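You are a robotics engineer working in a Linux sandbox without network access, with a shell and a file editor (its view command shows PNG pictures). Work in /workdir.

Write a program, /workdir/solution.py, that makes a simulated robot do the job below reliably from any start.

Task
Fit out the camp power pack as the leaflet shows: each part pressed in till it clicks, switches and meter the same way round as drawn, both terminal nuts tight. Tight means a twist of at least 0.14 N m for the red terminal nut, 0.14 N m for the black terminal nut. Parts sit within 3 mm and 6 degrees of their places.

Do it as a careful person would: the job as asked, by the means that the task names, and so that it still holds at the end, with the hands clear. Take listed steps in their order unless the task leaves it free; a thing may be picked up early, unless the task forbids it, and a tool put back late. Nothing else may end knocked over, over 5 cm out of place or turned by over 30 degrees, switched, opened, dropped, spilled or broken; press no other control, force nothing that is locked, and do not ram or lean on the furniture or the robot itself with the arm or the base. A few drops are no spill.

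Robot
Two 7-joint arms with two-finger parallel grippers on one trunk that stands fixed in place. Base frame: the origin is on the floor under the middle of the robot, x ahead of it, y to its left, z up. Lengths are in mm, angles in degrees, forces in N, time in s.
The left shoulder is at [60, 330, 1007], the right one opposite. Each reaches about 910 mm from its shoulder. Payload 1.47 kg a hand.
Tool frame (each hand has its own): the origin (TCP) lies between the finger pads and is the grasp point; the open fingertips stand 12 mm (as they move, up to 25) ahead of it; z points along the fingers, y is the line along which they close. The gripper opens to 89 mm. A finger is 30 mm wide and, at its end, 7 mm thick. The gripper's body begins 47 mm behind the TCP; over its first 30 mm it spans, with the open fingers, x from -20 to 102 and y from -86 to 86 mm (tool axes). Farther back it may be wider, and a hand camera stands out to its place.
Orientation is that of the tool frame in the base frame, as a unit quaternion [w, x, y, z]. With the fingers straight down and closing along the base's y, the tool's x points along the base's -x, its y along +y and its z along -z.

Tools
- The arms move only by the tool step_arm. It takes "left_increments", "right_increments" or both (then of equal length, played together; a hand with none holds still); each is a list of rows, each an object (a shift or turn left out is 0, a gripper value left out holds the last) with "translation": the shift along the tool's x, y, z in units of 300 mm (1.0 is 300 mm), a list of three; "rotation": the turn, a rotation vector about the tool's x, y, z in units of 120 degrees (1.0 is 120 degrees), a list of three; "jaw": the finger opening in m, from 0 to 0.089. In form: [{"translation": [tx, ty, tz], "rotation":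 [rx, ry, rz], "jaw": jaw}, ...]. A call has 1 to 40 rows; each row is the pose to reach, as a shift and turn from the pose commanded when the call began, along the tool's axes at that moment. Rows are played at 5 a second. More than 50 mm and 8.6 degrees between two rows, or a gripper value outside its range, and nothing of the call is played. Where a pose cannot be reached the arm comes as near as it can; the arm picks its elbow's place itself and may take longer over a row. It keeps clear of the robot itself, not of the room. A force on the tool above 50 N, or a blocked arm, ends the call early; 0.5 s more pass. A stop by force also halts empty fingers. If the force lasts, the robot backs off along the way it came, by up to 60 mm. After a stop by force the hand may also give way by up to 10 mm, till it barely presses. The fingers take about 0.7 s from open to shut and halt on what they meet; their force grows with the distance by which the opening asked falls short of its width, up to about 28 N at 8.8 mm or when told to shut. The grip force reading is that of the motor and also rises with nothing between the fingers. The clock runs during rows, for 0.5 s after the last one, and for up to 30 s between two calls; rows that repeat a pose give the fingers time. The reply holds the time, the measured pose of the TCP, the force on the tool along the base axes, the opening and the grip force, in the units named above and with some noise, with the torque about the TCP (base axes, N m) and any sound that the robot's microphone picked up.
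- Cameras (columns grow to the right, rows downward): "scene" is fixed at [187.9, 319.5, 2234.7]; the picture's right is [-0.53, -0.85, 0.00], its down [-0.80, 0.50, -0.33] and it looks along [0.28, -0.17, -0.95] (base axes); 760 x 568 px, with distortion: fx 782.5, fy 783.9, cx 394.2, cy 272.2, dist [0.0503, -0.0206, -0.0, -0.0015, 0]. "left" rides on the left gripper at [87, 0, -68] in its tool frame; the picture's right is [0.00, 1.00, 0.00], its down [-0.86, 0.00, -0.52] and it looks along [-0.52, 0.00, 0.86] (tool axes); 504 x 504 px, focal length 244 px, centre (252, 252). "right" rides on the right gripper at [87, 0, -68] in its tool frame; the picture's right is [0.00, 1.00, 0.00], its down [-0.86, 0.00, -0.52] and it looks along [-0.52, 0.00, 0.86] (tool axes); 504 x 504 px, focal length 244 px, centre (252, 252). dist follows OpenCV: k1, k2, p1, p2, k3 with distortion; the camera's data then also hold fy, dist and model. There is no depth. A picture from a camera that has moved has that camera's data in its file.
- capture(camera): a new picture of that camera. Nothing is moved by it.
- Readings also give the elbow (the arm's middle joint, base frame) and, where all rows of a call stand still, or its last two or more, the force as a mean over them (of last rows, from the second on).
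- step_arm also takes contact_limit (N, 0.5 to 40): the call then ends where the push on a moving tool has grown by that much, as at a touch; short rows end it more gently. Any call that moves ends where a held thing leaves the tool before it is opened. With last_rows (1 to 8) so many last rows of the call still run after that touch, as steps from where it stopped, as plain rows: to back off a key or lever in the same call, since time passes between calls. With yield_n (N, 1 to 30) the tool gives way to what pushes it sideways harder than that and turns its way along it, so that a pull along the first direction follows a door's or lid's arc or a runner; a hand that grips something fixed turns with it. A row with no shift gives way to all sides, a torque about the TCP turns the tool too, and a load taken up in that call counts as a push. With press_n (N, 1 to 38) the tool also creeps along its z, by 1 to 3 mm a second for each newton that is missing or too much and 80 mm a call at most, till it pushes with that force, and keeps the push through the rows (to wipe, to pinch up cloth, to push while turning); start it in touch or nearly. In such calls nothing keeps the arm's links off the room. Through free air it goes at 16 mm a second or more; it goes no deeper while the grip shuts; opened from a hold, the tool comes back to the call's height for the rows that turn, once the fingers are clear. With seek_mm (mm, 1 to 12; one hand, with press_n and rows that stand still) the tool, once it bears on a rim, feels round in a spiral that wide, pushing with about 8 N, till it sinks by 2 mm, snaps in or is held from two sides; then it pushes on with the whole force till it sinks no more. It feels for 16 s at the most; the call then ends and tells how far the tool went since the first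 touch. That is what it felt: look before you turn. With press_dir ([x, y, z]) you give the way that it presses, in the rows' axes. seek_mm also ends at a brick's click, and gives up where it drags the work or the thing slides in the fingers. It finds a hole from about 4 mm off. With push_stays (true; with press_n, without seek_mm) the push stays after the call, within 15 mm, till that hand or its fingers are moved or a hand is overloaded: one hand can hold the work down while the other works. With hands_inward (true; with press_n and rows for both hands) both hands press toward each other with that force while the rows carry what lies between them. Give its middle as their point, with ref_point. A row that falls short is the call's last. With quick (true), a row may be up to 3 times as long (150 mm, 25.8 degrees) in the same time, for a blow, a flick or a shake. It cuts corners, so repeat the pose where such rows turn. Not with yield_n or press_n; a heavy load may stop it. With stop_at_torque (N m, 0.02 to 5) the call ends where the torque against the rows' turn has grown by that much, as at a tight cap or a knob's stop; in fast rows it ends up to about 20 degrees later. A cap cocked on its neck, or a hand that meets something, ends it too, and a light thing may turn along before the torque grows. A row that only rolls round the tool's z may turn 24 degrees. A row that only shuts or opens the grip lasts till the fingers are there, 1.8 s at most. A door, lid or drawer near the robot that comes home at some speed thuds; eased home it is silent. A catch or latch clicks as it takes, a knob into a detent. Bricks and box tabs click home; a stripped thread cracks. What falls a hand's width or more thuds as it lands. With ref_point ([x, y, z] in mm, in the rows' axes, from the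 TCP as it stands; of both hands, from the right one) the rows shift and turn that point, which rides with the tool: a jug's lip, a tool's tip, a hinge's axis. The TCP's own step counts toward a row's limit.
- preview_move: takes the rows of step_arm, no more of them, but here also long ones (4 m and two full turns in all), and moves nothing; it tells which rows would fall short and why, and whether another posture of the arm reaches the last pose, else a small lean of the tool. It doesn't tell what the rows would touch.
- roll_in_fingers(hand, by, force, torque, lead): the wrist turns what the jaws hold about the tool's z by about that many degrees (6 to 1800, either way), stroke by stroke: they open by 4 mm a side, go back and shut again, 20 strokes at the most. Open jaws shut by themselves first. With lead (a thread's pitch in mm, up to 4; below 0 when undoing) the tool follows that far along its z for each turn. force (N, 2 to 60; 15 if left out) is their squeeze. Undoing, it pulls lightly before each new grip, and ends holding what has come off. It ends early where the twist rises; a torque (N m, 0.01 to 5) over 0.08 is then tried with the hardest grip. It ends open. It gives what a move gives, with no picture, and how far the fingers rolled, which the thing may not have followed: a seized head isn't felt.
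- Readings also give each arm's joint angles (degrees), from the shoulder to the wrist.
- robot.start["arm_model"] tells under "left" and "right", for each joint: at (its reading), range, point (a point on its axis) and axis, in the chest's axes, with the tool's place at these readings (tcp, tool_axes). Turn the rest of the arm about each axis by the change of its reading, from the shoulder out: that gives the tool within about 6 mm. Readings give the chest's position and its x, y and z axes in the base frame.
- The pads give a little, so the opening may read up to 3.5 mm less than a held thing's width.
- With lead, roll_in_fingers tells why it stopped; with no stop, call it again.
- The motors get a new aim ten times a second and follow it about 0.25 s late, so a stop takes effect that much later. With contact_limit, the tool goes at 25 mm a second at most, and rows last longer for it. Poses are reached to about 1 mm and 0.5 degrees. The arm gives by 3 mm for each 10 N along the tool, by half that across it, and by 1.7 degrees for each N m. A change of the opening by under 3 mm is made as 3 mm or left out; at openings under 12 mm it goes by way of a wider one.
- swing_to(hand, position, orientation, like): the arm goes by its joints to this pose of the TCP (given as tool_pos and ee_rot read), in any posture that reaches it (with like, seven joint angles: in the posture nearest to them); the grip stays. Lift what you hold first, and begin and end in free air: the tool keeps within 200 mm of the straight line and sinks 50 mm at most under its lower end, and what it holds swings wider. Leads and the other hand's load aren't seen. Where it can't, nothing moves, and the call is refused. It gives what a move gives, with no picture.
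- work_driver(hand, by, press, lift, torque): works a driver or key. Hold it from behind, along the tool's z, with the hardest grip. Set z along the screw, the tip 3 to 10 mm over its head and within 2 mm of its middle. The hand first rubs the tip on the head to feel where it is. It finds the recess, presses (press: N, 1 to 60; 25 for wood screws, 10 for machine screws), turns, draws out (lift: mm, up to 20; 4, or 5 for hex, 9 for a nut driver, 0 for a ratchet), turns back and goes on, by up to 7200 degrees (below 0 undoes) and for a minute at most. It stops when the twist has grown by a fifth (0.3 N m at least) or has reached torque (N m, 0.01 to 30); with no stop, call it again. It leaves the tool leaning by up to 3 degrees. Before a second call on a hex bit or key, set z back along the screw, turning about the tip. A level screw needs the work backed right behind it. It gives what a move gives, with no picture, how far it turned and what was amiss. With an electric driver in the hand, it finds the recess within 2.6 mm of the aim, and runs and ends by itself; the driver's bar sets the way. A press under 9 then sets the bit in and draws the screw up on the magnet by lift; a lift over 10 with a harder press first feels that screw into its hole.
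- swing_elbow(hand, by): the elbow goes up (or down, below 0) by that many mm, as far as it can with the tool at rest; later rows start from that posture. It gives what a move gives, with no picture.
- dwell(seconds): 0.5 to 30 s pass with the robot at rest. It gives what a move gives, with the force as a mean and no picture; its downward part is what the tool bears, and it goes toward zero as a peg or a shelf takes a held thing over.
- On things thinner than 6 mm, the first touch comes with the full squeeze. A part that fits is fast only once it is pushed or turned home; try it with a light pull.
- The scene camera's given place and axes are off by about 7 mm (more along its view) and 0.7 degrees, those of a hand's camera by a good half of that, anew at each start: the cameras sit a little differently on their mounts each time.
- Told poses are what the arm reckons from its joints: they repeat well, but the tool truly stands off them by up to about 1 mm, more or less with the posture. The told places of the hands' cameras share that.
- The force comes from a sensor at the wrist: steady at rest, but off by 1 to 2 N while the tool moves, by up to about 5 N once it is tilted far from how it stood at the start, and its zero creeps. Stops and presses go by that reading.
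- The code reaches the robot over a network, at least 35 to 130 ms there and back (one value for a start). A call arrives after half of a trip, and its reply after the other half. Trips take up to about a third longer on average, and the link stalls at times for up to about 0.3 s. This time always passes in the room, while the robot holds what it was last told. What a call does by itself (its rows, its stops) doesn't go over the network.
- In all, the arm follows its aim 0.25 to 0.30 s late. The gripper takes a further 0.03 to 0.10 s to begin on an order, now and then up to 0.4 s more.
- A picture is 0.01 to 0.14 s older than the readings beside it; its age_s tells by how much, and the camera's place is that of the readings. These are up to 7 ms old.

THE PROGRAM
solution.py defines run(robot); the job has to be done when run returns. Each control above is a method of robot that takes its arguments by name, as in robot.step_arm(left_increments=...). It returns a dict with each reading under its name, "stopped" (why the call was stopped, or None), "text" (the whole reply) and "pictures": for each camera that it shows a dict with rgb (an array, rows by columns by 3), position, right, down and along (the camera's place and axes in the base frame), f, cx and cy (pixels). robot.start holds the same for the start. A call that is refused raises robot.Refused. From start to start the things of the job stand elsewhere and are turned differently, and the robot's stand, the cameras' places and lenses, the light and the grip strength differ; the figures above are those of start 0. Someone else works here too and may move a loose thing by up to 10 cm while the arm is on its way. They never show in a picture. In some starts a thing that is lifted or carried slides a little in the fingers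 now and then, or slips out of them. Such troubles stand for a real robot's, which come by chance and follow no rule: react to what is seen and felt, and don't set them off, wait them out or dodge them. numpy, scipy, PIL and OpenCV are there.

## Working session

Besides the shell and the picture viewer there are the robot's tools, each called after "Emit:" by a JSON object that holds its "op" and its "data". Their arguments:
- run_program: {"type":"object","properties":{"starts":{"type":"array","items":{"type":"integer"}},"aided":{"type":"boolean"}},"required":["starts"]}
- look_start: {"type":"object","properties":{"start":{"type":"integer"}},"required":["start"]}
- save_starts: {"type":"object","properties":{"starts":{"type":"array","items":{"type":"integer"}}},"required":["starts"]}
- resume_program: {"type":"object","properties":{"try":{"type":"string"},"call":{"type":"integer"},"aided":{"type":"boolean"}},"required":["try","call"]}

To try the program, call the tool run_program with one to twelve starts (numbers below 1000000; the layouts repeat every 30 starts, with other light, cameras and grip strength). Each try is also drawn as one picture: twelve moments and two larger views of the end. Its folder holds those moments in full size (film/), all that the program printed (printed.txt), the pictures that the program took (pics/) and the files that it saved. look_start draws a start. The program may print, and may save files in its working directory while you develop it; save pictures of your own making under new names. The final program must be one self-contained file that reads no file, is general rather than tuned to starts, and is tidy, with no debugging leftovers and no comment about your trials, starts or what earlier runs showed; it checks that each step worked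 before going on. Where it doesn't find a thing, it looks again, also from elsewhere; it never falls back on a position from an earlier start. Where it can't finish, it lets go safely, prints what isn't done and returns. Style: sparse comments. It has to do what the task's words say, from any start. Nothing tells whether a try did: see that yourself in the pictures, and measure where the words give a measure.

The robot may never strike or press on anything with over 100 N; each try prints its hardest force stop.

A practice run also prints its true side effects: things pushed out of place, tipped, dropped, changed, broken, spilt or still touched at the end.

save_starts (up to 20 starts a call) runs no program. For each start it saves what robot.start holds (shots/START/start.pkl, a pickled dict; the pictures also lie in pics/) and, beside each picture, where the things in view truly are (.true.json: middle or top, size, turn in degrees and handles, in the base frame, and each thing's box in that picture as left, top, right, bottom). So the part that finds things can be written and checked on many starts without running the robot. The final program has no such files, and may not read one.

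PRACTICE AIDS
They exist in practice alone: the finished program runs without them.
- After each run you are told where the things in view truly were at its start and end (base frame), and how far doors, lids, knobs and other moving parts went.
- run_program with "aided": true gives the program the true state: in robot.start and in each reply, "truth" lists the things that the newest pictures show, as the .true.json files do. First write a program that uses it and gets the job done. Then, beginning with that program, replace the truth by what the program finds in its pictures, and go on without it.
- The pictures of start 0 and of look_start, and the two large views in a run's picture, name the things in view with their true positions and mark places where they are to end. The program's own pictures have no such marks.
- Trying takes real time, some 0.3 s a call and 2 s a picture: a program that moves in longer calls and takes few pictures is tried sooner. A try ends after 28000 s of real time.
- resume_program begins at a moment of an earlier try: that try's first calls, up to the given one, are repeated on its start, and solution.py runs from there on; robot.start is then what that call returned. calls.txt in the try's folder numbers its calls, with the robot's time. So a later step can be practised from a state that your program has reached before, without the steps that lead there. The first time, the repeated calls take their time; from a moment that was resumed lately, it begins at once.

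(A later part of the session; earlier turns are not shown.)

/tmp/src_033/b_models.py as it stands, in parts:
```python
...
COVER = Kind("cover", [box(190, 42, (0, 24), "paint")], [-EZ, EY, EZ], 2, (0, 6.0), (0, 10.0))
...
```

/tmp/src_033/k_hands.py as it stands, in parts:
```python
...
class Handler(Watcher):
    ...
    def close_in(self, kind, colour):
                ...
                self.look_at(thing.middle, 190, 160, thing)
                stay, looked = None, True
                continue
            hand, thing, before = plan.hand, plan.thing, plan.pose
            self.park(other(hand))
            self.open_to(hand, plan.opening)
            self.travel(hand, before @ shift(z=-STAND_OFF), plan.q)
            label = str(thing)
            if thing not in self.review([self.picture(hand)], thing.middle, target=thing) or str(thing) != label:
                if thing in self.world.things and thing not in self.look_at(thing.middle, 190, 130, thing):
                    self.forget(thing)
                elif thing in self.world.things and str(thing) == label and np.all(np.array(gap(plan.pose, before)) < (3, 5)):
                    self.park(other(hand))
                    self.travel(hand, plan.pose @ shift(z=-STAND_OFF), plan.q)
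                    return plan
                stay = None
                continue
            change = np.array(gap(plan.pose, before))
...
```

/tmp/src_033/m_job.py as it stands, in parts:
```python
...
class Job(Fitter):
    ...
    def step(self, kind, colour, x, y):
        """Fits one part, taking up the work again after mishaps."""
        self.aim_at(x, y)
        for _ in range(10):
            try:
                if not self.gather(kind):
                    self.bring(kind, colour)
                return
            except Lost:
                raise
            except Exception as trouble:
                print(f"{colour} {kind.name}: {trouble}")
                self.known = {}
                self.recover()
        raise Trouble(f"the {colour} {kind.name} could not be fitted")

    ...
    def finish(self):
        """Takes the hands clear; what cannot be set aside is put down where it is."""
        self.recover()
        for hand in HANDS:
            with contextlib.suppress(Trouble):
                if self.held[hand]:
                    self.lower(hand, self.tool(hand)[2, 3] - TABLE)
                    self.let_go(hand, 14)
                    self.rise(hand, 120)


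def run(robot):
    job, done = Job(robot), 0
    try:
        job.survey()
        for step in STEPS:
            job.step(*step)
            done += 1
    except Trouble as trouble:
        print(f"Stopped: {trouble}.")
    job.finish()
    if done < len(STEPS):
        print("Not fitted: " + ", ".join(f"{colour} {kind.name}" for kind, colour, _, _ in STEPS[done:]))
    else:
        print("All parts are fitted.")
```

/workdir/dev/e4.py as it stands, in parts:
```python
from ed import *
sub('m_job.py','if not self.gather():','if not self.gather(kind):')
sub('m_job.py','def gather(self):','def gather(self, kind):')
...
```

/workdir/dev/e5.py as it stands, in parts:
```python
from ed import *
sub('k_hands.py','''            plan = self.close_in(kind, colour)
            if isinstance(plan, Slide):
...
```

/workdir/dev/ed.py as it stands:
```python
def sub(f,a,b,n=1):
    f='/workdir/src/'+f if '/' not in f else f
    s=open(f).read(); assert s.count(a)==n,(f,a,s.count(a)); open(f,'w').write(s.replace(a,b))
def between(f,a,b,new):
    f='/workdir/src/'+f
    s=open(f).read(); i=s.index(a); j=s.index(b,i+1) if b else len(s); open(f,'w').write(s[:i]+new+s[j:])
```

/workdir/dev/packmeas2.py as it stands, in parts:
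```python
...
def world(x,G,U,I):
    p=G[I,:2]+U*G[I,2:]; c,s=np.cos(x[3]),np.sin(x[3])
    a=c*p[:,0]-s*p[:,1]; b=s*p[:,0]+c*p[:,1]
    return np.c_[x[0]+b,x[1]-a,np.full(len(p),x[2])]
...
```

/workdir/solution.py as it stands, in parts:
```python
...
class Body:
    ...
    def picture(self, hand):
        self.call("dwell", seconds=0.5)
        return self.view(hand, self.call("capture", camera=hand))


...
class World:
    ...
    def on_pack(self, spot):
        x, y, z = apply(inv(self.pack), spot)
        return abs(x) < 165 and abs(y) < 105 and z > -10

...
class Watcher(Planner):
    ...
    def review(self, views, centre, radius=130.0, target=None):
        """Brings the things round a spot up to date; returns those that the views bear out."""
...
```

```bash
cd /workdir/src; cat a_geom.py b_models.py | cut -c1-150
```

```text
"""Fits out the camp power pack: nuts, outlets, meter, switches, relays, fuses, cover, key."""
import contextlib
import functools
import itertools
import re

import cv2
import numpy as np
from numpy.lib.stride_tricks import sliding_window_view
from scipy import ndimage
from scipy.spatial import ConvexHull
from scipy.spatial.transform import Rotation

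HANDS = ("left", "right")
EX, EY, EZ = np.eye(3)


# ---------------------------------------------------------------- geometry

def unit(v):
    v = np.asarray(v, float)
    return v / (np.linalg.norm(v, axis=-1, keepdims=True) + 1e-12)


def rotvec(w):
    return cv2.Rodrigues(np.asarray(w, float))[0]


def rot(axis, degrees):
    return rotvec(unit(axis) * np.radians(degrees))


def turn_of(R):
    """Rotation vector of R in degrees."""
    return Rotation.from_matrix(R).as_rotvec(degrees=True)


def angle(a, b):
    return float(np.degrees(np.arccos(np.clip(unit(a) @ unit(b), -1, 1))))


def heading(v):
    return float(np.degrees(np.arctan2(v[1], v[0])))


def wrap(a):
    return (a + 180.0) % 360.0 - 180.0


def ramp(x, zero, one):
    return np.clip((x - zero) / (one - zero), 0, 1)


def square(centre, count, cell):
    """A level grid of points, `count` cells to each side of its centre."""
    steps = np.arange(-count, count + 1) * cell
    return np.stack(np.meshgrid(steps, steps, 0.0), -1)[:, :, 0] + centre


def pose(R=None, p=(0, 0, 0)):
    T = np.eye(4)
    if R is not None:
        T[:3, :3] = R
    T[:3, 3] = p
    return T


def shift(x=0.0, y=0.0, z=0.0):
    return pose(None, (x, y, z))


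def inv(T):
    return pose(T[:3, :3].T, -T[:3, :3].T @ T[:3, 3])


def apply(T, P):
    return np.asarray(P, float) @ T[:3, :3].T + T[:3, 3]


def gap(A, B):
    """Distance and angle between two poses."""
    cos = (np.trace(A[:3, :3].T @ B[:3, :3]) - 1) / 2
    return float(np.linalg.norm(A[:3, 3] - B[:3, 3])), float(np.degrees(np.arccos(np.clip(cos, -1, 1))))


def blend(A, B, t):
    w = turn_of(A[:3, :3].T @ B[:3, :3])
    return pose(A[:3, :3] @ rotvec(np.radians(w) * t), A[:3, 3] + (B[:3, 3] - A[:3, 3]) * t)


def tool_axes(side, tilt=0.0):
    """Fingers down, the camera toward the heading `side`; a positive tilt raises the camera."""
    return rot(EZ, side) @ np.diag([1.0, -1.0, -1.0]) @ rot(EY, tilt)


def corners(lo, hi):
    return np.array(list(itertools.product(*zip(lo, hi))), float)


# A block is a 5 x 3 array: three axes, the centre and the half sizes.

def block(lo, hi, grow=0.0):
    lo, hi = np.asarray(lo, float), np.asarray(hi, float)
    return np.vstack([np.eye(3), (lo + hi) / 2, np.abs(hi - lo) / 2 + grow])


def moved(blocks, T):
    """Blocks (K, 5, 3) at one pose or at each of N poses."""
    T = np.asarray(T)[..., None, :, :]
    out = blocks @ np.swapaxes(T[..., :3, :3], -1, -2)
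    out[..., 3, :] += T[..., :3, 3]
    out[..., 4, :] = blocks[..., 4, :]
    return out


def block_corners(blocks):
    signs = corners(-np.ones(3), np.ones(3))
    return blocks[..., None, 3, :] + (signs * blocks[..., None, 4, :]) @ blocks[..., :3, :]


def lowest(blocks, R):
    """The middle of the lowest corners of blocks that are turned by R."""
    P = block_corners(blocks).reshape(-1, 3) @ R.T
    low = P[P[:, 2] < P[:, 2].min() + 1.5]
    return np.array([*low[:, :2].mean(0), low[:, 2].min()])


def first_hit(blocks, origin, directions):
    """Ray parameter at which each ray first enters one of the blocks."""
    start = np.einsum("kij,kj->ki", blocks[:, :3], origin - blocks[:, 3])
    slope = np.einsum("kij,nj->nki", blocks[:, :3], directions) + 1e-9
    ends = np.array([(sign * blocks[:, 4] - start) / slope for sign in (1, -1)])
    first, last = ends.min(0).max(2), ends.max(0).min(2)
    return np.where((first < last) & (first > 0), first, np.inf).min(1)


def clearance(groups, obstacles, far=60.0):
    """Lower bound of the distance from each group of blocks (N, K, 5, 3) to the obstacles."""
    out = np.full(len(groups), far)
    radius = np.linalg.norm(groups[:, :, 4], axis=-1)
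    local = np.einsum("mij,nkmj->nkmi", obstacles[:, :3], groups[:, :, None, 3] - obstacles[:, 3])
    outside = np.linalg.norm(np.maximum(np.abs(local) - obstacles[:, 4], 0), axis=-1)
    n, k, m = np.nonzero(outside - radius[..., None] < far)
    a, b = groups[n, k], obstacles[m]
    R = a[:, :3] @ b[:, :3].transpose(0, 2, 1)
    size, ha, hb = np.abs(R), a[:, 4, :, None], b[:, None, 4]
    t = a[:, :3] @ (b[:, 3] - a[:, 3])[..., None]
    by_a = np.abs(t) - ha - (size * hb).sum(2, keepdims=True)
    by_b = np.abs((t * R).sum(1, keepdims=True)) - hb - (size * ha).sum(1, keepdims=True)
    i, j = [1, 2, 0], [2, 0, 1]
    by_edges = (np.abs(t[:, j] * R[:, i] - t[:, i] * R[:, j]) - ha[:, i] * size[:, j] - ha[:, j] * size[:, i]
                - hb[..., i] * size[..., j] - hb[..., j] * size[..., i])
    by_edges = np.where(size < 0.999, by_edges / np.sqrt(np.maximum(1 - R ** 2, 1e-6)), -np.inf)
    np.minimum.at(out, n, np.maximum(np.maximum(by_a.max((1, 2)), by_b.max((1, 2))), by_edges.max((1, 2))))
    return out


# ---------------------------------------------------------------- shapes

class Solid:
    """A convex solid lofted through rings of points; a single ring is a flat mark."""

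    def __init__(self, rings, colour, smooth=False):
        rings = np.asarray(rings, float)
        self.colour, self.flat, self.round = colour, len(rings) == 1, smooth
        if self.flat:
            rings = np.array([rings[0], rings[0] + 0.04 * EZ])
        self.points = rings.reshape(-1, 3)
        count, n = rings.shape[:2]
        after = np.roll(rings, -1, 1)
        sides = unit(np.cross(after[:-1] - rings[:-1], rings[1:] - rings[:-1]))
        normals = np.vstack([sides.reshape(-1, 3), -EZ, EZ])
        anchors = np.vstack([rings[:-1].reshape(-1, 3), rings[0, 0], rings[-1, 0]])
        self.planes = np.c_[normals, (normals * anchors).sum(1)]
        bands = np.concatenate([np.tile(-EZ, (1, n, 1)), sides, np.tile(EZ, (1, n, 1))])
        edges = []
        for k in range(1 if self.flat else 0, count):
            outer = np.tile(-EZ, (n, 1)) if self.flat else bands[k]
            sharp = np.full(n, float(k in (0, count - 1) or not smooth))
            edges.append(np.c_[rings[k], after[k], outer, bands[k + 1], sharp])
        for k in range(0 if self.flat else count - 1):
            sharp = np.full(n, float(not smooth))
            edges.append(np.c_[rings[k], rings[k + 1], sides[k], np.roll(sides[k], 1, 0), sharp])
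        self.edges = np.vstack(edges)
        self.lo, self.hi = self.points.min(0), self.points.max(0)

    def blocks(self):
        whole = block(self.lo, self.hi)
        if not self.round:
            return whole[None]
        return np.array([np.vstack([rot(EZ, turn), whole[3], whole[4] * (1, 0.4, 1)]) for turn in (0, 45, 90, 135)])

    def tint(self, paint):
        return paint if self.colour == "paint" else self.colour

    def entry(self, origin, directions):
        """Ray parameter at which each ray enters the solid, infinite where it misses."""
        out = np.full(len(directions), np.inf)
        to = (self.lo + self.hi) / 2 - origin
        near = to @ to - (unit(directions) @ to) ** 2 <= np.sum((self.hi - self.lo) ** 2) / 4
        if near.any():
            slope = directions[near] @ self.planes[:, :3].T
            slope[np.abs(slope) < 1e-9] = 1e-9
            t = (self.planes[:, 3] - self.planes[:, :3] @ origin) / slope
            first = np.where(slope < 0, t, -np.inf).max(1)
            last = np.where(slope > 0, t, np.inf).min(1)
            out[near] = np.where((first < last) & (first > 0), first, np.inf)
        return out


def levels(z, chamfer):
    if np.isscalar(z):
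        return [(z, 0.0)]
    low, high = chamfer
    steps = [(z[0], low), (z[0] + low, 0.0), (z[1] - high, 0.0), (z[1], high)]
    return steps[0 if low else 1:4 if high else 3]


def box(sx, sy, z, colour, at=(0, 0), chamfer=(0, 0)):
    signs = np.array([(1, 1), (-1, 1), (-1, -1), (1, -1)])
    return Solid([np.c_[signs * (sx / 2 - c, sy / 2 - c) + at, np.full(4, h)]
                  for h, c in levels(z, chamfer)], colour)


def disc(d, z, colour, at=(0, 0), chamfer=(0, 0), n=32):
    a = np.arange(n) * 2 * np.pi / n
    ring = np.c_[np.cos(a), np.sin(a)] * (1 + np.pi ** 2 / (3 * n * n))
    return Solid([np.c_[ring * (d / 2 - c) + at, np.full(n, h)] for h, c in levels(z, chamfer)],
                 colour, smooth=True)


class Shape:
    """Solids with sample points along their edges."""

    def __init__(self, solids, spacing=1.6):
        self.solids = solids
        self.points = np.vstack([s.points for s in solids])
        self.lo, self.hi = self.points.min(0), self.points.max(0)
        self.middle = (self.lo + self.hi) / 2
        self.blocks = np.concatenate([s.blocks() for s in solids if not s.flat])
        self.edges = np.vstack([s.edges for s in solids])
        owner = np.concatenate([np.full(len(s.edges), i) for i, s in enumerate(solids)])
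        a, b = self.edges[:, 0:3], self.edges[:, 3:6]
        length = np.linalg.norm(b - a, axis=1)
        counts = np.where(length < 2.0, length > 1.9, np.maximum(1, length // spacing)).astype(int)
        counts[(length < 2.0) & (np.abs(b - a)[:, 2] < 1e-6) & (np.arange(len(a)) % 2 == 0)] = 1
        self.edge = np.repeat(np.arange(len(a)), counts)
        t = np.concatenate([(np.arange(c) + 1) / (c + 1) for c in counts])
        self.sample = a[self.edge] + (b - a)[self.edge] * t[:, None]
        self.tangent = unit(b - a)[self.edge]
        self.faces = self.edges[self.edge, 6:12].reshape(-1, 2, 3)
        self.sharp = self.edges[self.edge, 12] > 0
        self.owner = owner[self.edge]

    def cast(self, origin, directions):
        t = np.array([s.entry(origin, directions) for s in self.solids])
        first = t.min(0)
        return first, np.where(np.isfinite(first), t.argmin(0), -1)


# ---------------------------------------------------------------- the kit

TABLE, PACK_HEIGHT = 740.0, 85.0

# Colours as multiples of the table's; "paint" stands for the colour of the single part.
COLOURS = {name: np.array(rgb) for name, rgb in dict(
    table=(1, 1, 1), face=(0.85, 0.85, 0.9), black=(0.33, 0.33, 0.35), white=(1.4, 1.4, 1.4),
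    grey=(1.1, 1.1, 1.1), red=(1.25, 0.42, 0.38), green=(0.38, 0.87, 0.47), blue=(0.52, 0.73, 1.1),
    yellow=(1.4, 1.25, 0.4), orange=(1.4, 0.85, 0.4), wood=(1.15, 0.97, 0.7), hole=(0.42, 0.28, 0.24),
    glass=(0.55, 0.52, 0.52), brass=(1.3, 1.1, 0.35), clear=(0.95, 1.0, 1.05), case=(0.8, 0.38, 0.22), paper=(1.3, 1.28, 1.28)).items()}


class Kind:
    """A kind of thing, its z axis as when fitted.

    `downs`: rough directions that may point down at rest. `turns`: how many ways round look
    alike (0: any). `foot` and `head`: the solid to grip at either end, and the height that
    the pads must stay under or over. `sink`: depth of its lower end under the pack's face.
    """

    def __init__(self, name, solids, downs, turns, foot=None, head=None, sink=0.0):
        self.name, self.shape, self.turns = name, Shape(solids), turns
        self.foot, self.head, self.sink = foot, head, sink
        facets = ConvexHull(self.shape.points).equations
        self.rests = []
        for down in downs:
            facet = facets[np.argmax(facets[:, :3] @ unit(down))]
            R = Rotation.align_vectors([-EZ], [facet[:3]])[0].as_matrix()
            middle = R @ self.shape.middle
            self.rests.append(pose(R, (-middle[0], -middle[1], -facet[3])))
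        self.usual = sum(abs(rest[2, 0]) > 0.9 for rest in self.rests[:2]) if abs(self.rests[0][2, 0]) > 0.9 else 1
        self.radius = float(np.linalg.norm(self.shape.points - self.shape.middle, axis=1).max())
        self.ways = [(k, yaw) for k, rest in enumerate(self.rests)
                     for yaw in np.arange(0, 360 / (turns or 360) if abs(rest[2, 2]) > 0.99 else 360,
                                          15 if self.radius < 50 else 5)]


def outlet(name, turns, marks):
    solids = [disc(28, (0, 17), "paint", chamfer=(1.2, 0)), disc(36, (17, 29), "paint", chamfer=(0, 1))]
    return Kind(name, solids + marks, [-EZ, (1, 0, -0.25), EZ], turns, (0, 15.0), (1, 19.0), 16.5)


NUT = Kind("nut", [disc(28, (0, 18), "paint"), disc(10.5, 18, "hole")],
           [-EZ, EX], 0, (0, 15.0), (0, 4.0), -5.0)
LIGHTER = outlet("lighter outlet", 0, [disc(23.2, 29, "white"), disc(20.7, 29.05, "black")])
USB = outlet("USB outlet", 2, [box(11.6, 4, 29, "black", (0, y)) for y in (-5, 5)])
METER = outlet("volt meter", 1, [box(24, 11, 29, "glass", (0, 4.8))])
SWITCH = Kind("switch", [box(18, 26, (0, 17), "black", chamfer=(1.2, 0)), box(24, 32, (17, 26), "black"),
                         box(17, 24, (26, 29.5), "paint"), box(10, 3.5, 29.5, "white", (0, 7.5))],
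              [(1, 0, -0.19), (-1, 0, -0.19), -EZ, (0, 1, -0.19), (0, -1, -0.19), EZ],
              1, (0, 15.0), (1, 18.7), 16.0)
RELAY = Kind("relay", [box(22, 22, (0, 12), "black", chamfer=(1.2, 0)), box(28, 28, (12, 37), "paint")],
             [EX, -EZ, EZ], 4, (1, 22.0), (1, 26.0), 11.6)
FUSE = Kind("fuse", [box(9, 29, (12, 34), "paint", chamfer=(1.3, 0))]
            + [box(0.9, 8, (0, 12), "white", (0, y)) for y in (-8, 8)],
            [EX, EY, EZ, -EZ], 2, (0, 21.5), (0, 25.0), 18.0)
COVER = Kind("cover", [box(190, 42, (0, 24), "paint")], [-EZ, EY, EZ], 2, (0, 6.0), (0, 10.0))
KEY = Kind("key", [disc(14, (0, 17), "paint", chamfer=(1.2, 0)), disc(24, (17, 21), "paint"),
                   box(33.5, 7.6, (21, 41), "paint", chamfer=(0.8, 0.8))],
           [(0, 1, 0.4), EX, EZ, -EZ], 2, (0, 15.0), (2, 25.0), 17.0)
RACK = Kind("rack", [box(240, 56, (0, 22), "paint")]
            + [box(11, 31, 22, "hole", (x, 0)) for x in range(-100, 101, 40)], [-EZ], 2)
BLOCK = Kind("block", [box(50, 50, (0, 24), "paint"), disc(16, 24, "hole")], [-EZ], 4)

# Which side of the clear cover is the open one does not show; that is found by touch.
COVER.ways = [(rest, yaw) for rest, yaw in COVER.ways if rest < 2 and yaw < 180]
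OVERTURNED = pose(rot(EX, 180), (0, 0, 24))

# The leaflet's steps in order: kind, colour, and place on the pack's face.
STEPS = ([(NUT, "red", 75, 68), (NUT, "black", 135, 68), (LIGHTER, "black", -130, 68),
          (LIGHTER, "black", -80, 68), (USB, "blue", -30, 68), (METER, "white", 20, 68)]
         + [(SWITCH, c, -130 + 45 * k, 6) for k, c in enumerate(("blue", "yellow", "green", "red"))]
         + [(RELAY, "grey", 60, 6), (RELAY, "grey", 115, 6)]
         + [(FUSE, c, -130 + 31 * k, -62)
            for k, c in enumerate(("yellow", "yellow", "green", "orange", "red", "blue"))]
         + [(COVER, "clear", -52.5, -62), (KEY, "red", 115, -62)])


def pack_shape():
    """The empty pack; its origin is the middle of its face, x runs along the rows."""
    solids = [box(320, 200, (-PACK_HEIGHT, 0), "face")]
    solids += [disc(6, 0, "white", (x, y)) for x in (-154.4, 154.4) for y in (-94.2, 94.2)]
    solids += [box(195, 3, (0, 5), "black", (-52.5, -62 + y)) for y in (-23.6, 23.6)]
    solids += [box(3, 44.2, (0, 5), "black", (-52.5 + x, -62)) for x in (-96, 96)]
    for kind, colour, x, y in STEPS:
        if kind is NUT:
            solids += [disc(28, (0, 5), colour, (x, y)), disc(8, (5, 17), "brass", (x, y), (0, 1))]
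        elif kind is SWITCH:
            solids += [box(18.7, 26.7, 0, "hole", (x, y)), box(22, 5, 0, colour, (x, y - 21))]
        elif kind is RELAY:
            solids += [box(22.7, 22.7, 0, "black", (x, y))]
        elif kind is FUSE:
            solids += [box(9.65, 29.6, 0, "hole", (x, y)), box(6, 7, 0, colour, (x - 11, y - 32.7))]
        elif kind is not COVER:
            solids += [disc(14.7 if kind is KEY else 28.7, 0, "hole", (x, y))]
    return Shape(solids, 2.5)


PACK = pack_shape()

# The leaflet on its stand; the origin is the middle of its lower edge.
LEAFLET = Shape([box(420, 297, (-3, 0), "paper", (0, 148.5))], 6.0)
LEAFLET_SLOPE = 60.0
```

```bash
cd /workdir/dev; export OMP_NUM_THREADS=1; cat > /tmp/e.py <<'E'
from ed import *
sub('k_hands.py','''            if thing not in self.review([self.picture(hand)], thing.middle, target=thing) or str(thing) != label:
''','''            seen = thing in self.review([self.picture(hand)], thing.middle, target=thing)
            vague = thing.fit < 0.48 and thing.kind is not COVER and not self.world.on_pack(thing.middle)
            if not seen or vague or str(thing) != label:
''')
sub('b_models.py','''brass=(1.3, 1.1, 0.35), clear=(0.95, 1.0, 1.05), case=(0.8, 0.38, 0.22), paper=(1.3, 1.28, 1.28)).items()}''','''brass=(1.3, 1.1, 0.35), clear=(0.95, 1.0, 1.05), case=(0.8, 0.38, 0.22),
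    paper=(1.3, 1.28, 1.28)).items()}''')
E
PYTHONPATH=. python /tmp/e.py; cd ..; python dev/build.py all; python dev/chk.py; grep -n '#' solution.py | grep -v -- '-----'; cat src/c_view.py src/e_find.py | cut -c1-140
```

```text
2753 lines
undefined set()
self attrs set()
unused ['run'] [] ['run']
longest 137
100:# A block is a 5 x 3 array: three axes, the centre and the half sizes.
265:# Colours as multiples of the table's; "paint" stands for the colour of the single part.
326:# Which side of the clear cover is the open one does not show; that is found by touch.
330:# The leaflet's steps in order: kind, colour, and place on the pack's face.
362:# The leaflet on its stand; the origin is the middle of its lower edge.
1036:    if thing.colour == "grey" and not sights[0].on_pack:  # hard to tell from the table but by its edges
1484:# The cover, held near one end, serves as a stick to push things out from behind the pack.
2199:        if self.now[hand + "_gripper_force"] > 8:  # something is wedged between the fingers


# ---------------------------------------------------------------- pictures

class Camera:
    """What has been learnt about one hand camera."""

    def __init__(self):
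        self.offset = np.zeros(6)
        self.grey = None


class View:
    """One picture, with colours scaled so that the table is 1."""

    def __init__(self, picture, camera, tool, robot):
        self.camera, self.tool, self.robot = camera, tool, robot
        self.rgb = picture["rgb"]
        self.f, self.centre = picture["f"], np.array([picture["cx"], picture["cy"]])
        u, _, vt = np.linalg.svd(np.column_stack([picture["right"], picture["down"], picture["along"]]))
        self.told = pose(u @ vt, picture["position"])
        self.size = np.array(self.rgb.shape[1::-1])
        self.nudge = np.zeros(3)
        self.update()

    def placed(self, offset, nudge):
        return shift(*nudge) @ self.told @ pose(rotvec(offset[3:]), offset[:3])

    def update(self):
        self.pose = self.placed(self.camera.offset, self.nudge)
        self.eye = self.pose[:3, 3]
        grey = self.camera.grey if self.camera.grey is not None else np.median(self.rgb, (0, 1))
        self.image = cv2.GaussianBlur((self.rgb / grey).astype(np.float32), (0, 0), 0.6)
        self.hidden = self.mask(block_corners(self.robot), 2)

    def project(self, P, T=None):
        T = self.pose if T is None else T
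        local = (P - T[:3, 3]) @ T[:3, :3]
        return local[..., :2] / np.maximum(local[..., 2:], 1e-3) * self.f + self.centre - 0.5

    def rays(self, uv):
        flat = (np.asarray(uv, float) + 0.5 - self.centre) / self.f
        return np.concatenate([flat, np.ones_like(flat[..., :1])], -1) @ self.pose[:3, :3].T

    def inside(self, uv, margin=2):
        return np.all((uv >= margin) & (uv <= self.size - 1 - margin), axis=-1)

    def shows(self, P, hidden):
        uv = self.project(P)
        px = np.clip(np.round(uv), 0, self.size - 1).astype(int)
        return self.inside(uv, 4) & ((P - self.eye) @ self.pose[:3, 2] > 20) & ~hidden[px[..., 1], px[..., 0]]

    def read(self, uv, image=None, method=cv2.INTER_LINEAR):
        uv = np.asarray(uv, np.float32)
        if not uv.size:
            return np.zeros(uv.shape[:2] + (3,))
        return cv2.remap(self.image if image is None else image, uv[..., 0], uv[..., 1], method,
                         borderMode=cv2.BORDER_REPLICATE)

    def hull(self, P):
        depth = (P - self.eye) @ self.pose[:3, 2] - 10
        if np.any(depth < 0):
            i, j = np.nonzero((depth[:, None] > 0) & (depth < 0))
            P = np.vstack([P[depth > 0], P[i] + (P[j] - P[i]) * (depth[i] / (depth[i] - depth[j]))[:, None]])
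        return cv2.convexHull(self.project(P).astype(np.float32))[:, 0]

    def mask(self, bodies, grow=0):
        """Pixels covered by convex bodies, each given by its points."""
        out = np.zeros(self.rgb.shape[:2], np.uint8)
        for P in bodies:
            if np.any((P - self.eye) @ self.pose[:3, 2] > 10):
                cv2.fillConvexPoly(out, np.round(self.hull(P) * 16).astype(np.int32), 1, shift=4)
        if grow:
            out = cv2.dilate(out, cv2.getStructuringElement(cv2.MORPH_ELLIPSE, (2 * grow + 1,) * 2))
        return out > 0


class Outline:
    """The edges of a shape that a view should show, and the colour step expected across each.

    Edges are left out where the mask `hidden` covers them, where blocks in `screens` stand
    before them, and below the height `floor`.
    """

    def __init__(self, view, shape, T, paint=None, hidden=None, ground="table", screens=None, floor=0.0):
        eye = apply(inv(T), view.eye)
        sight = shape.sample - eye
        facing = np.einsum("nij,nj->ni", shape.faces, unit(sight)) < -0.03
        rim = facing[:, 0] != facing[:, 1]
        flat = np.array([s.flat for s in shape.solids])[shape.owner]
        keep = np.where(flat, facing[:, 1], rim | (facing.all(1) & shape.sharp))
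        P = apply(T, shape.sample)
        uv = view.project(P)
        keep &= P[:, 2] > floor
        if screens is None:
            keep &= view.shows(P, view.hidden if hidden is None else hidden)
        else:
            keep &= view.shows(P, np.zeros_like(view.hidden))
            keep[keep] = first_hit(screens, view.eye, P[keep] - view.eye) > 1
        i = np.flatnonzero(keep)
        reach = np.linalg.norm(sight[i], axis=1)
        i = i[shape.cast(eye, sight[i])[0] > 1 - 0.3 / reach]
        along = view.project(P[i] + shape.tangent[i] @ T[:3, :3].T * 0.2) - uv[i]
        long_enough = np.linalg.norm(along, axis=1) > 0.06 * view.f / np.linalg.norm(sight[i], axis=1)
        i, along = i[long_enough], unit(along[long_enough])
        self.view, self.points, self.tangent = view, shape.sample[i], shape.tangent[i]
        self.uv, self.normal = uv[i], np.c_[along[:, 1], -along[:, 0]]
        palette = np.array([COLOURS[s.tint(paint)] for s in shape.solids] + [COLOURS[ground]])
        sides = [shape.cast(eye, view.rays(self.uv + sign * 1.3 * self.normal) @ T[:3, :3])[1] for sign in (1, -1)]
        step = self.steps(palette, *sides)
        self.step, self.known = unit(step), np.linalg.norm(step, axis=1) > 0.3

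    @staticmethod
    def steps(palette, ahead, behind):
        return palette[ahead] - palette[behind]

    def search(self, reach):
        """Finds each edge across its line; returns the image points and their weights."""
        s = np.arange(-reach - 0.5, reach + 0.6, 0.25)
        values = self.view.read(self.uv[:, None] + self.normal[:, None] * s[:, None], method=cv2.INTER_CUBIC)
        slope, s = values[:, 4:] - values[:, :-4], s[2:-2]
        strength = np.where(self.known[:, None], np.einsum("nsc,nc->ns", slope, self.step), np.linalg.norm(slope, axis=2))
        best = (strength * np.exp(-0.35 * (s / reach) ** 2)).argmax(1)
        rows = np.arange(len(best))
        for _ in range(3):
            best = np.clip(best, 1, len(s) - 2)
            best += np.sign(strength[rows, best + 1] - strength[rows, best - 1]).astype(int) * (
                np.maximum(strength[rows, best + 1], strength[rows, best - 1]) > strength[rows, best])
        peak = (best > 0) & (best < len(s) - 1)
        best = np.clip(best, 1, len(s) - 2)
        a, b, c = (strength[rows, best + k] for k in (-1, 0, 1))
        self.offset = s[best] + 0.25 * np.clip(0.5 * (a - c) / np.minimum(a - 2 * b + c, -1e-6), -1, 1)
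        self.weight = peak * np.clip((b - 0.025) / 0.12, 0, 1) * np.where(self.known, 1.0, 0.5)
        self.found = self.uv + self.normal * self.offset[:, None]
        return self

    def error(self, T, camera=None):
        return ((self.view.project(apply(T, self.points), camera) - self.found) * self.normal).sum(1)

    def support(self):
        """Share of the expected edges that the picture shows in their place."""
        if len(self.uv) < 8:
            return 0.0
        self.search(2.0)
        full = np.where(self.known, 1.0, 0.25)
        hit = np.minimum(self.weight * 2.5, 1) * np.exp(-(self.offset / 0.9) ** 2)
        return float((hit * full).sum() / full.sum())


class ShadedOutline(Outline):
    """The outline of a part in the hand's shadow, before a ground of any brightness."""

    @staticmethod
    def steps(palette, ahead, behind):
        shade = np.log(palette + 0.12)
        step = shade[ahead] - shade[behind]
        on_rim, black = (ahead < 0) != (behind < 0), shade[np.maximum(ahead, behind)].max(1) < -0.6
        return step - step.mean(1, keepdims=True) * (on_rim & ~black)[:, None]

    def scores(self, T, moves, line):
        """How plainly the picture shows the edges that run along a line, after each of some moves."""
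        k = np.flatnonzero(np.abs(self.tangent @ T[:3, :3].T @ line) > 0.6)
        if len(k) < 5:
            return np.zeros(len(moves))
        points, tangent, normal, known = self.points[k], self.tangent[k], self.normal[k], self.known[k]
        between = points[:, None] - points
        apart = np.linalg.norm(between, axis=2)
        same_edge = (np.linalg.norm(np.cross(between, tangent), axis=2) <= 0.3 * apart) & (apart < 9) & (tangent @ tangent.T > 0.7)
        uv, shade = self.view.project(apply(T, points) + moves[:, None]), np.log(self.view.image + 0.12)
        slope = same_edge / same_edge.sum(1, keepdims=True) @ (self.view.read(uv + 0.9 * normal, shade)
                                                               - self.view.read(uv - 0.9 * normal, shade))
        step = self.step[k] * known[:, None]
        along = (slope * step).sum(2)
        rest = np.linalg.norm(slope - along[..., None] * step, axis=2)
        return np.tanh((along + np.where(known, 0.4, 1.0) * rest) / 0.3).mean(1)


def support(outlines):
    return float(np.average([o.support() for o in outlines], weights=[len(o.uv) + 1 for o in outlines]))


def refine(outlines, shape, T, sigma, reaches=(4, 3, 2, 1.5), axes=None):
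    """Moves a pose until the shape's edges meet those in the pictures.

    `outlines(T)` gives the outlines at a pose; `sigma` is the doubt about the given pose,
    in mm along and degrees about `axes` through the shape's middle.
    """
    frame = pose(np.eye(3) if axes is None else axes, apply(T, shape.middle))
    local = inv(frame) @ T
    sigma = np.asarray(sigma, float)

    def at(x):
        return frame @ pose(rotvec(np.radians(x[3:])), x[:3]) @ local

    x = np.zeros(6)
    for reach in reaches:
        lines = [o.search(reach) for o in outlines(at(x)) if len(o.uv) >= 4]
        if not lines:
            break
        weight = np.concatenate([o.weight for o in lines])

        def errors(x):
            return np.concatenate([o.error(at(x)) for o in lines])

        J = np.column_stack([(errors(x + d) - errors(x)) / 0.02 for d in np.eye(6) * 0.02])
        for scale in np.linspace(reach * 0.5, max(0.35, reach * 0.22), 4):
            r = errors(x)
            w = weight / (1 + (r / scale) ** 2) ** 2 / 0.8 ** 2
            H = J.T @ (J * w[:, None]) + np.diag(sigma ** -2)
            x = x - np.linalg.solve(H, J.T @ (w * r) + x / sigma ** 2)
    return at(x)


# ---------------------------------------------------------------- finding the pack

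def find_pack(views):
    """Matches the pack's face against top views at its height; returns the pose and the match."""
    cell = 4.0
    x, y = np.meshgrid(np.arange(-158, 160, cell / 2) - 1, np.arange(-98, 100, cell / 2) - 1)
    hit = PACK.cast(np.array([0, 0, 1e5]), np.c_[x.ravel(), y.ravel(), np.full(x.size, -1e5)])[1]
    face = np.array([COLOURS[s.colour] for s in PACK.solids], np.float32)[hit].reshape(x.shape + (3,))
    face = cv2.GaussianBlur(cv2.resize(face, None, fx=0.5, fy=0.5, interpolation=cv2.INTER_AREA), (0, 0), 0.8)
    grid = np.stack(np.meshgrid(np.arange(-480, 480, cell), np.arange(-480, 480, cell), 0.0), -1)[:, :, 0]
    best = (-1.0, None)
    for view in views:
        image = cv2.GaussianBlur(view.image, (0, 0), 1.5)
        image[view.hidden] = np.median(image[~view.hidden], 0)
        for yaw in range(-180, 180, 3):
            frame = pose(rot(EZ, yaw), (550, 0, TABLE + PACK_HEIGHT))
            uv = view.project(apply(frame, grid))
            top = np.where(view.inside(uv)[..., None], view.read(uv, image), np.float32(1))
            _, score, _, (col, row) = cv2.minMaxLoc(cv2.matchTemplate(top, face, cv2.TM_CCOEFF_NORMED))
            if score > best[0] and top[row:row + 50, col:col + 80].std() > 0.03:
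                best = (score, frame @ shift(*(grid[row, col] + (158, 98, 0))))
    return best[1], best[0]


def calibrate(views, pack, reaches):
    """Fits the cameras' mounts and the pack's pose to the pack's edges in all views."""
    cameras = list(dict.fromkeys(v.camera for v in views))
    prior = np.concatenate([(30, 30, 1.0, 0.2)] + [(4, 4, 4, 0.008, 0.008, 0.008)] * len(cameras)
                           + [(0.25, 0.25, 0.25)] * len(views))
    x = np.concatenate([(0, 0, pack[2, 3] - TABLE - PACK_HEIGHT, 0)] + [c.offset for c in cameras]
                       + [v.nudge for v in views])
    columns = [np.r_[0:4, 4 + 6 * cameras.index(v.camera) + np.arange(6), 4 + 6 * len(cameras) + 3 * k + np.arange(3)]
               for k, v in enumerate(views)]

    def pack_at(x):
        return pose(rotvec(EZ * x[3]) @ pack[:3, :3], x[:3] + (*pack[:2, 3], TABLE + PACK_HEIGHT))

    def errors(line, x):
        return line.error(pack_at(x), line.view.placed(x[4:10], x[10:13]))

    for reach in reaches:
        lines = [Outline(v, PACK, pack_at(x)).search(reach) for v in views]
        for scale in np.linspace(reach * 0.6, max(0.35, reach * 0.2), 4):
            H, g = np.diag(prior ** -2), x / prior ** 2
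            for line, cols in zip(lines, columns):
                r = errors(line, x[cols])
                J = np.column_stack([(errors(line, x[cols] + d) - r) / 1e-4 for d in np.eye(13) * 1e-4])
                w = line.weight / (1 + (r / scale) ** 2) ** 2 / max(1.0, reach / 2) ** 2
                H[np.ix_(cols, cols)] += J.T @ (J * w[:, None])
                g[cols] += J.T @ (w * r)
            x = x - np.linalg.solve(H, g)
        for view, cols in zip(views, columns):
            view.camera.offset, view.nudge = x[cols[4:10]], x[cols[10:]]
            view.update()
    return pack_at(x)


def learn_grey(views, pack):
    """Scales each camera's colours by those of the table round the pack."""
    P = square((*pack[:2, 3], TABLE), 30, 12.0)
    for camera in {v.camera for v in views}:
        mine = [v for v in views if v.camera is camera]
        camera.grey = np.median(np.vstack([
            v.read(v.project(P), v.rgb)[v.shows(P, v.hidden | v.mask([apply(pack, PACK.points)], 4))] for v in mine]), 0)
        for view in mine:
            view.update()


def find_table(views, pack):
    """The outline of the table, and the leaflet's pose from the lower edge that it stands on."""
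    cell, count = 4.0, 200
    frame = pack @ shift(0, 100, TABLE - pack[2, 3])
    P = apply(frame, square(np.zeros(3), count, cell))
    about, alongside = (np.all(np.abs(apply(inv(pack), P)[..., :2]) < (x, 170), axis=2) for x in (330, 560))
    bare = seen = 0.0
    for view in views:
        shown = view.shows(P, view.hidden | view.mask([apply(pack, PACK.points)], 3))
        shown &= np.linalg.norm(P - view.eye, axis=2) < 700
        image = view.image / np.median(np.append(view.read(view.project(P))[shown & alongside], 1.0))
        value = image.mean(2)
        busy = cv2.blur(value ** 2, (5, 5)) - cv2.blur(value, (5, 5)) ** 2 > 0.035 ** 2
        plain = (np.ptp(image, axis=2) < 0.14 * value) & (value > 0.7) & (value < 1.25) & ~busy
        bare, seen = bare + shown * view.read(view.project(P), np.float32(plain)), seen + shown
    bare = bare / np.maximum(seen, 1)
    top = ndimage.binary_opening(bare > 0.7, np.ones((7, 7)))
    parts = ndimage.label(top | about)[0]
    top &= parts == parts[about][0]
    (left, right), (near, far) = (np.flatnonzero(n > 0.35 * n.max())[[0, -1]] for n in (top.sum(0), top.sum(1)))
    evidence = np.zeros(top.shape, np.float32)
    evidence[near + 2:far - 1, left + 2:right - 1] = ((bare - 0.5) * (seen > 0))[near + 2:far - 1, left + 2:right - 1]
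    x, y = np.meshgrid(np.arange(-64, 65) * cell, np.arange(-12, 13) * cell)
    template = np.float32((y < -10) | (np.abs(x) > 222 + np.maximum(y, 0))) - ((np.abs(x) < 210) & (y > 0))
    best = (-np.inf, None)
    for yaw in np.arange(-45, 45, 1.5):
        turned = cv2.warpAffine(evidence, cv2.getRotationMatrix2D((count, count), yaw, 1), evidence.shape)
        _, score, _, at = cv2.minMaxLoc(cv2.matchTemplate(turned, template, cv2.TM_CCORR))
        if score > best[0]:
            best = (score, frame @ pose(rot(EZ, yaw)) @ shift(*((np.add(at, (64, 12)) - count) * cell)))
    leaflet = best[1] @ pose(rot(EX, LEAFLET_SLOPE), (0, 6, 5))
    leaflet = refine(lambda T: [Outline(v, LEAFLET, T) for v in views], LEAFLET, leaflet,
                     (8, 5, 2, 0.3, 0.1, 2), (16, 12, 8, 5, 3), best[1][:3, :3])
    return P[[near, near, far, far], [left, right, right, left]], leaflet, best[0] / np.abs(template).sum() * 2
```

```bash
cd /workdir/dev; export OMP_NUM_THREADS=1; cat > /tmp/e.py <<'E'
from ed import *
sub('m_job.py','''    except Trouble as trouble:
        print(f"Stopped''','''    except Exception as trouble:
        print(f"Stopped''')
sub('m_job.py','contextlib.suppress(Trouble):','contextlib.suppress(Trouble, self.robot.Refused):')
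E
PYTHONPATH=. python /tmp/e.py; cd ..; python dev/build.py all; python dev/chk.py; python dev/build.py all log.py x_trace.py; rm -rf /tmp/src_034; cp -r src /tmp/src_034
```

```text
2753 lines
undefined set()
self attrs set()
unused ['run'] [] ['run']
longest 137
2977 lines
```

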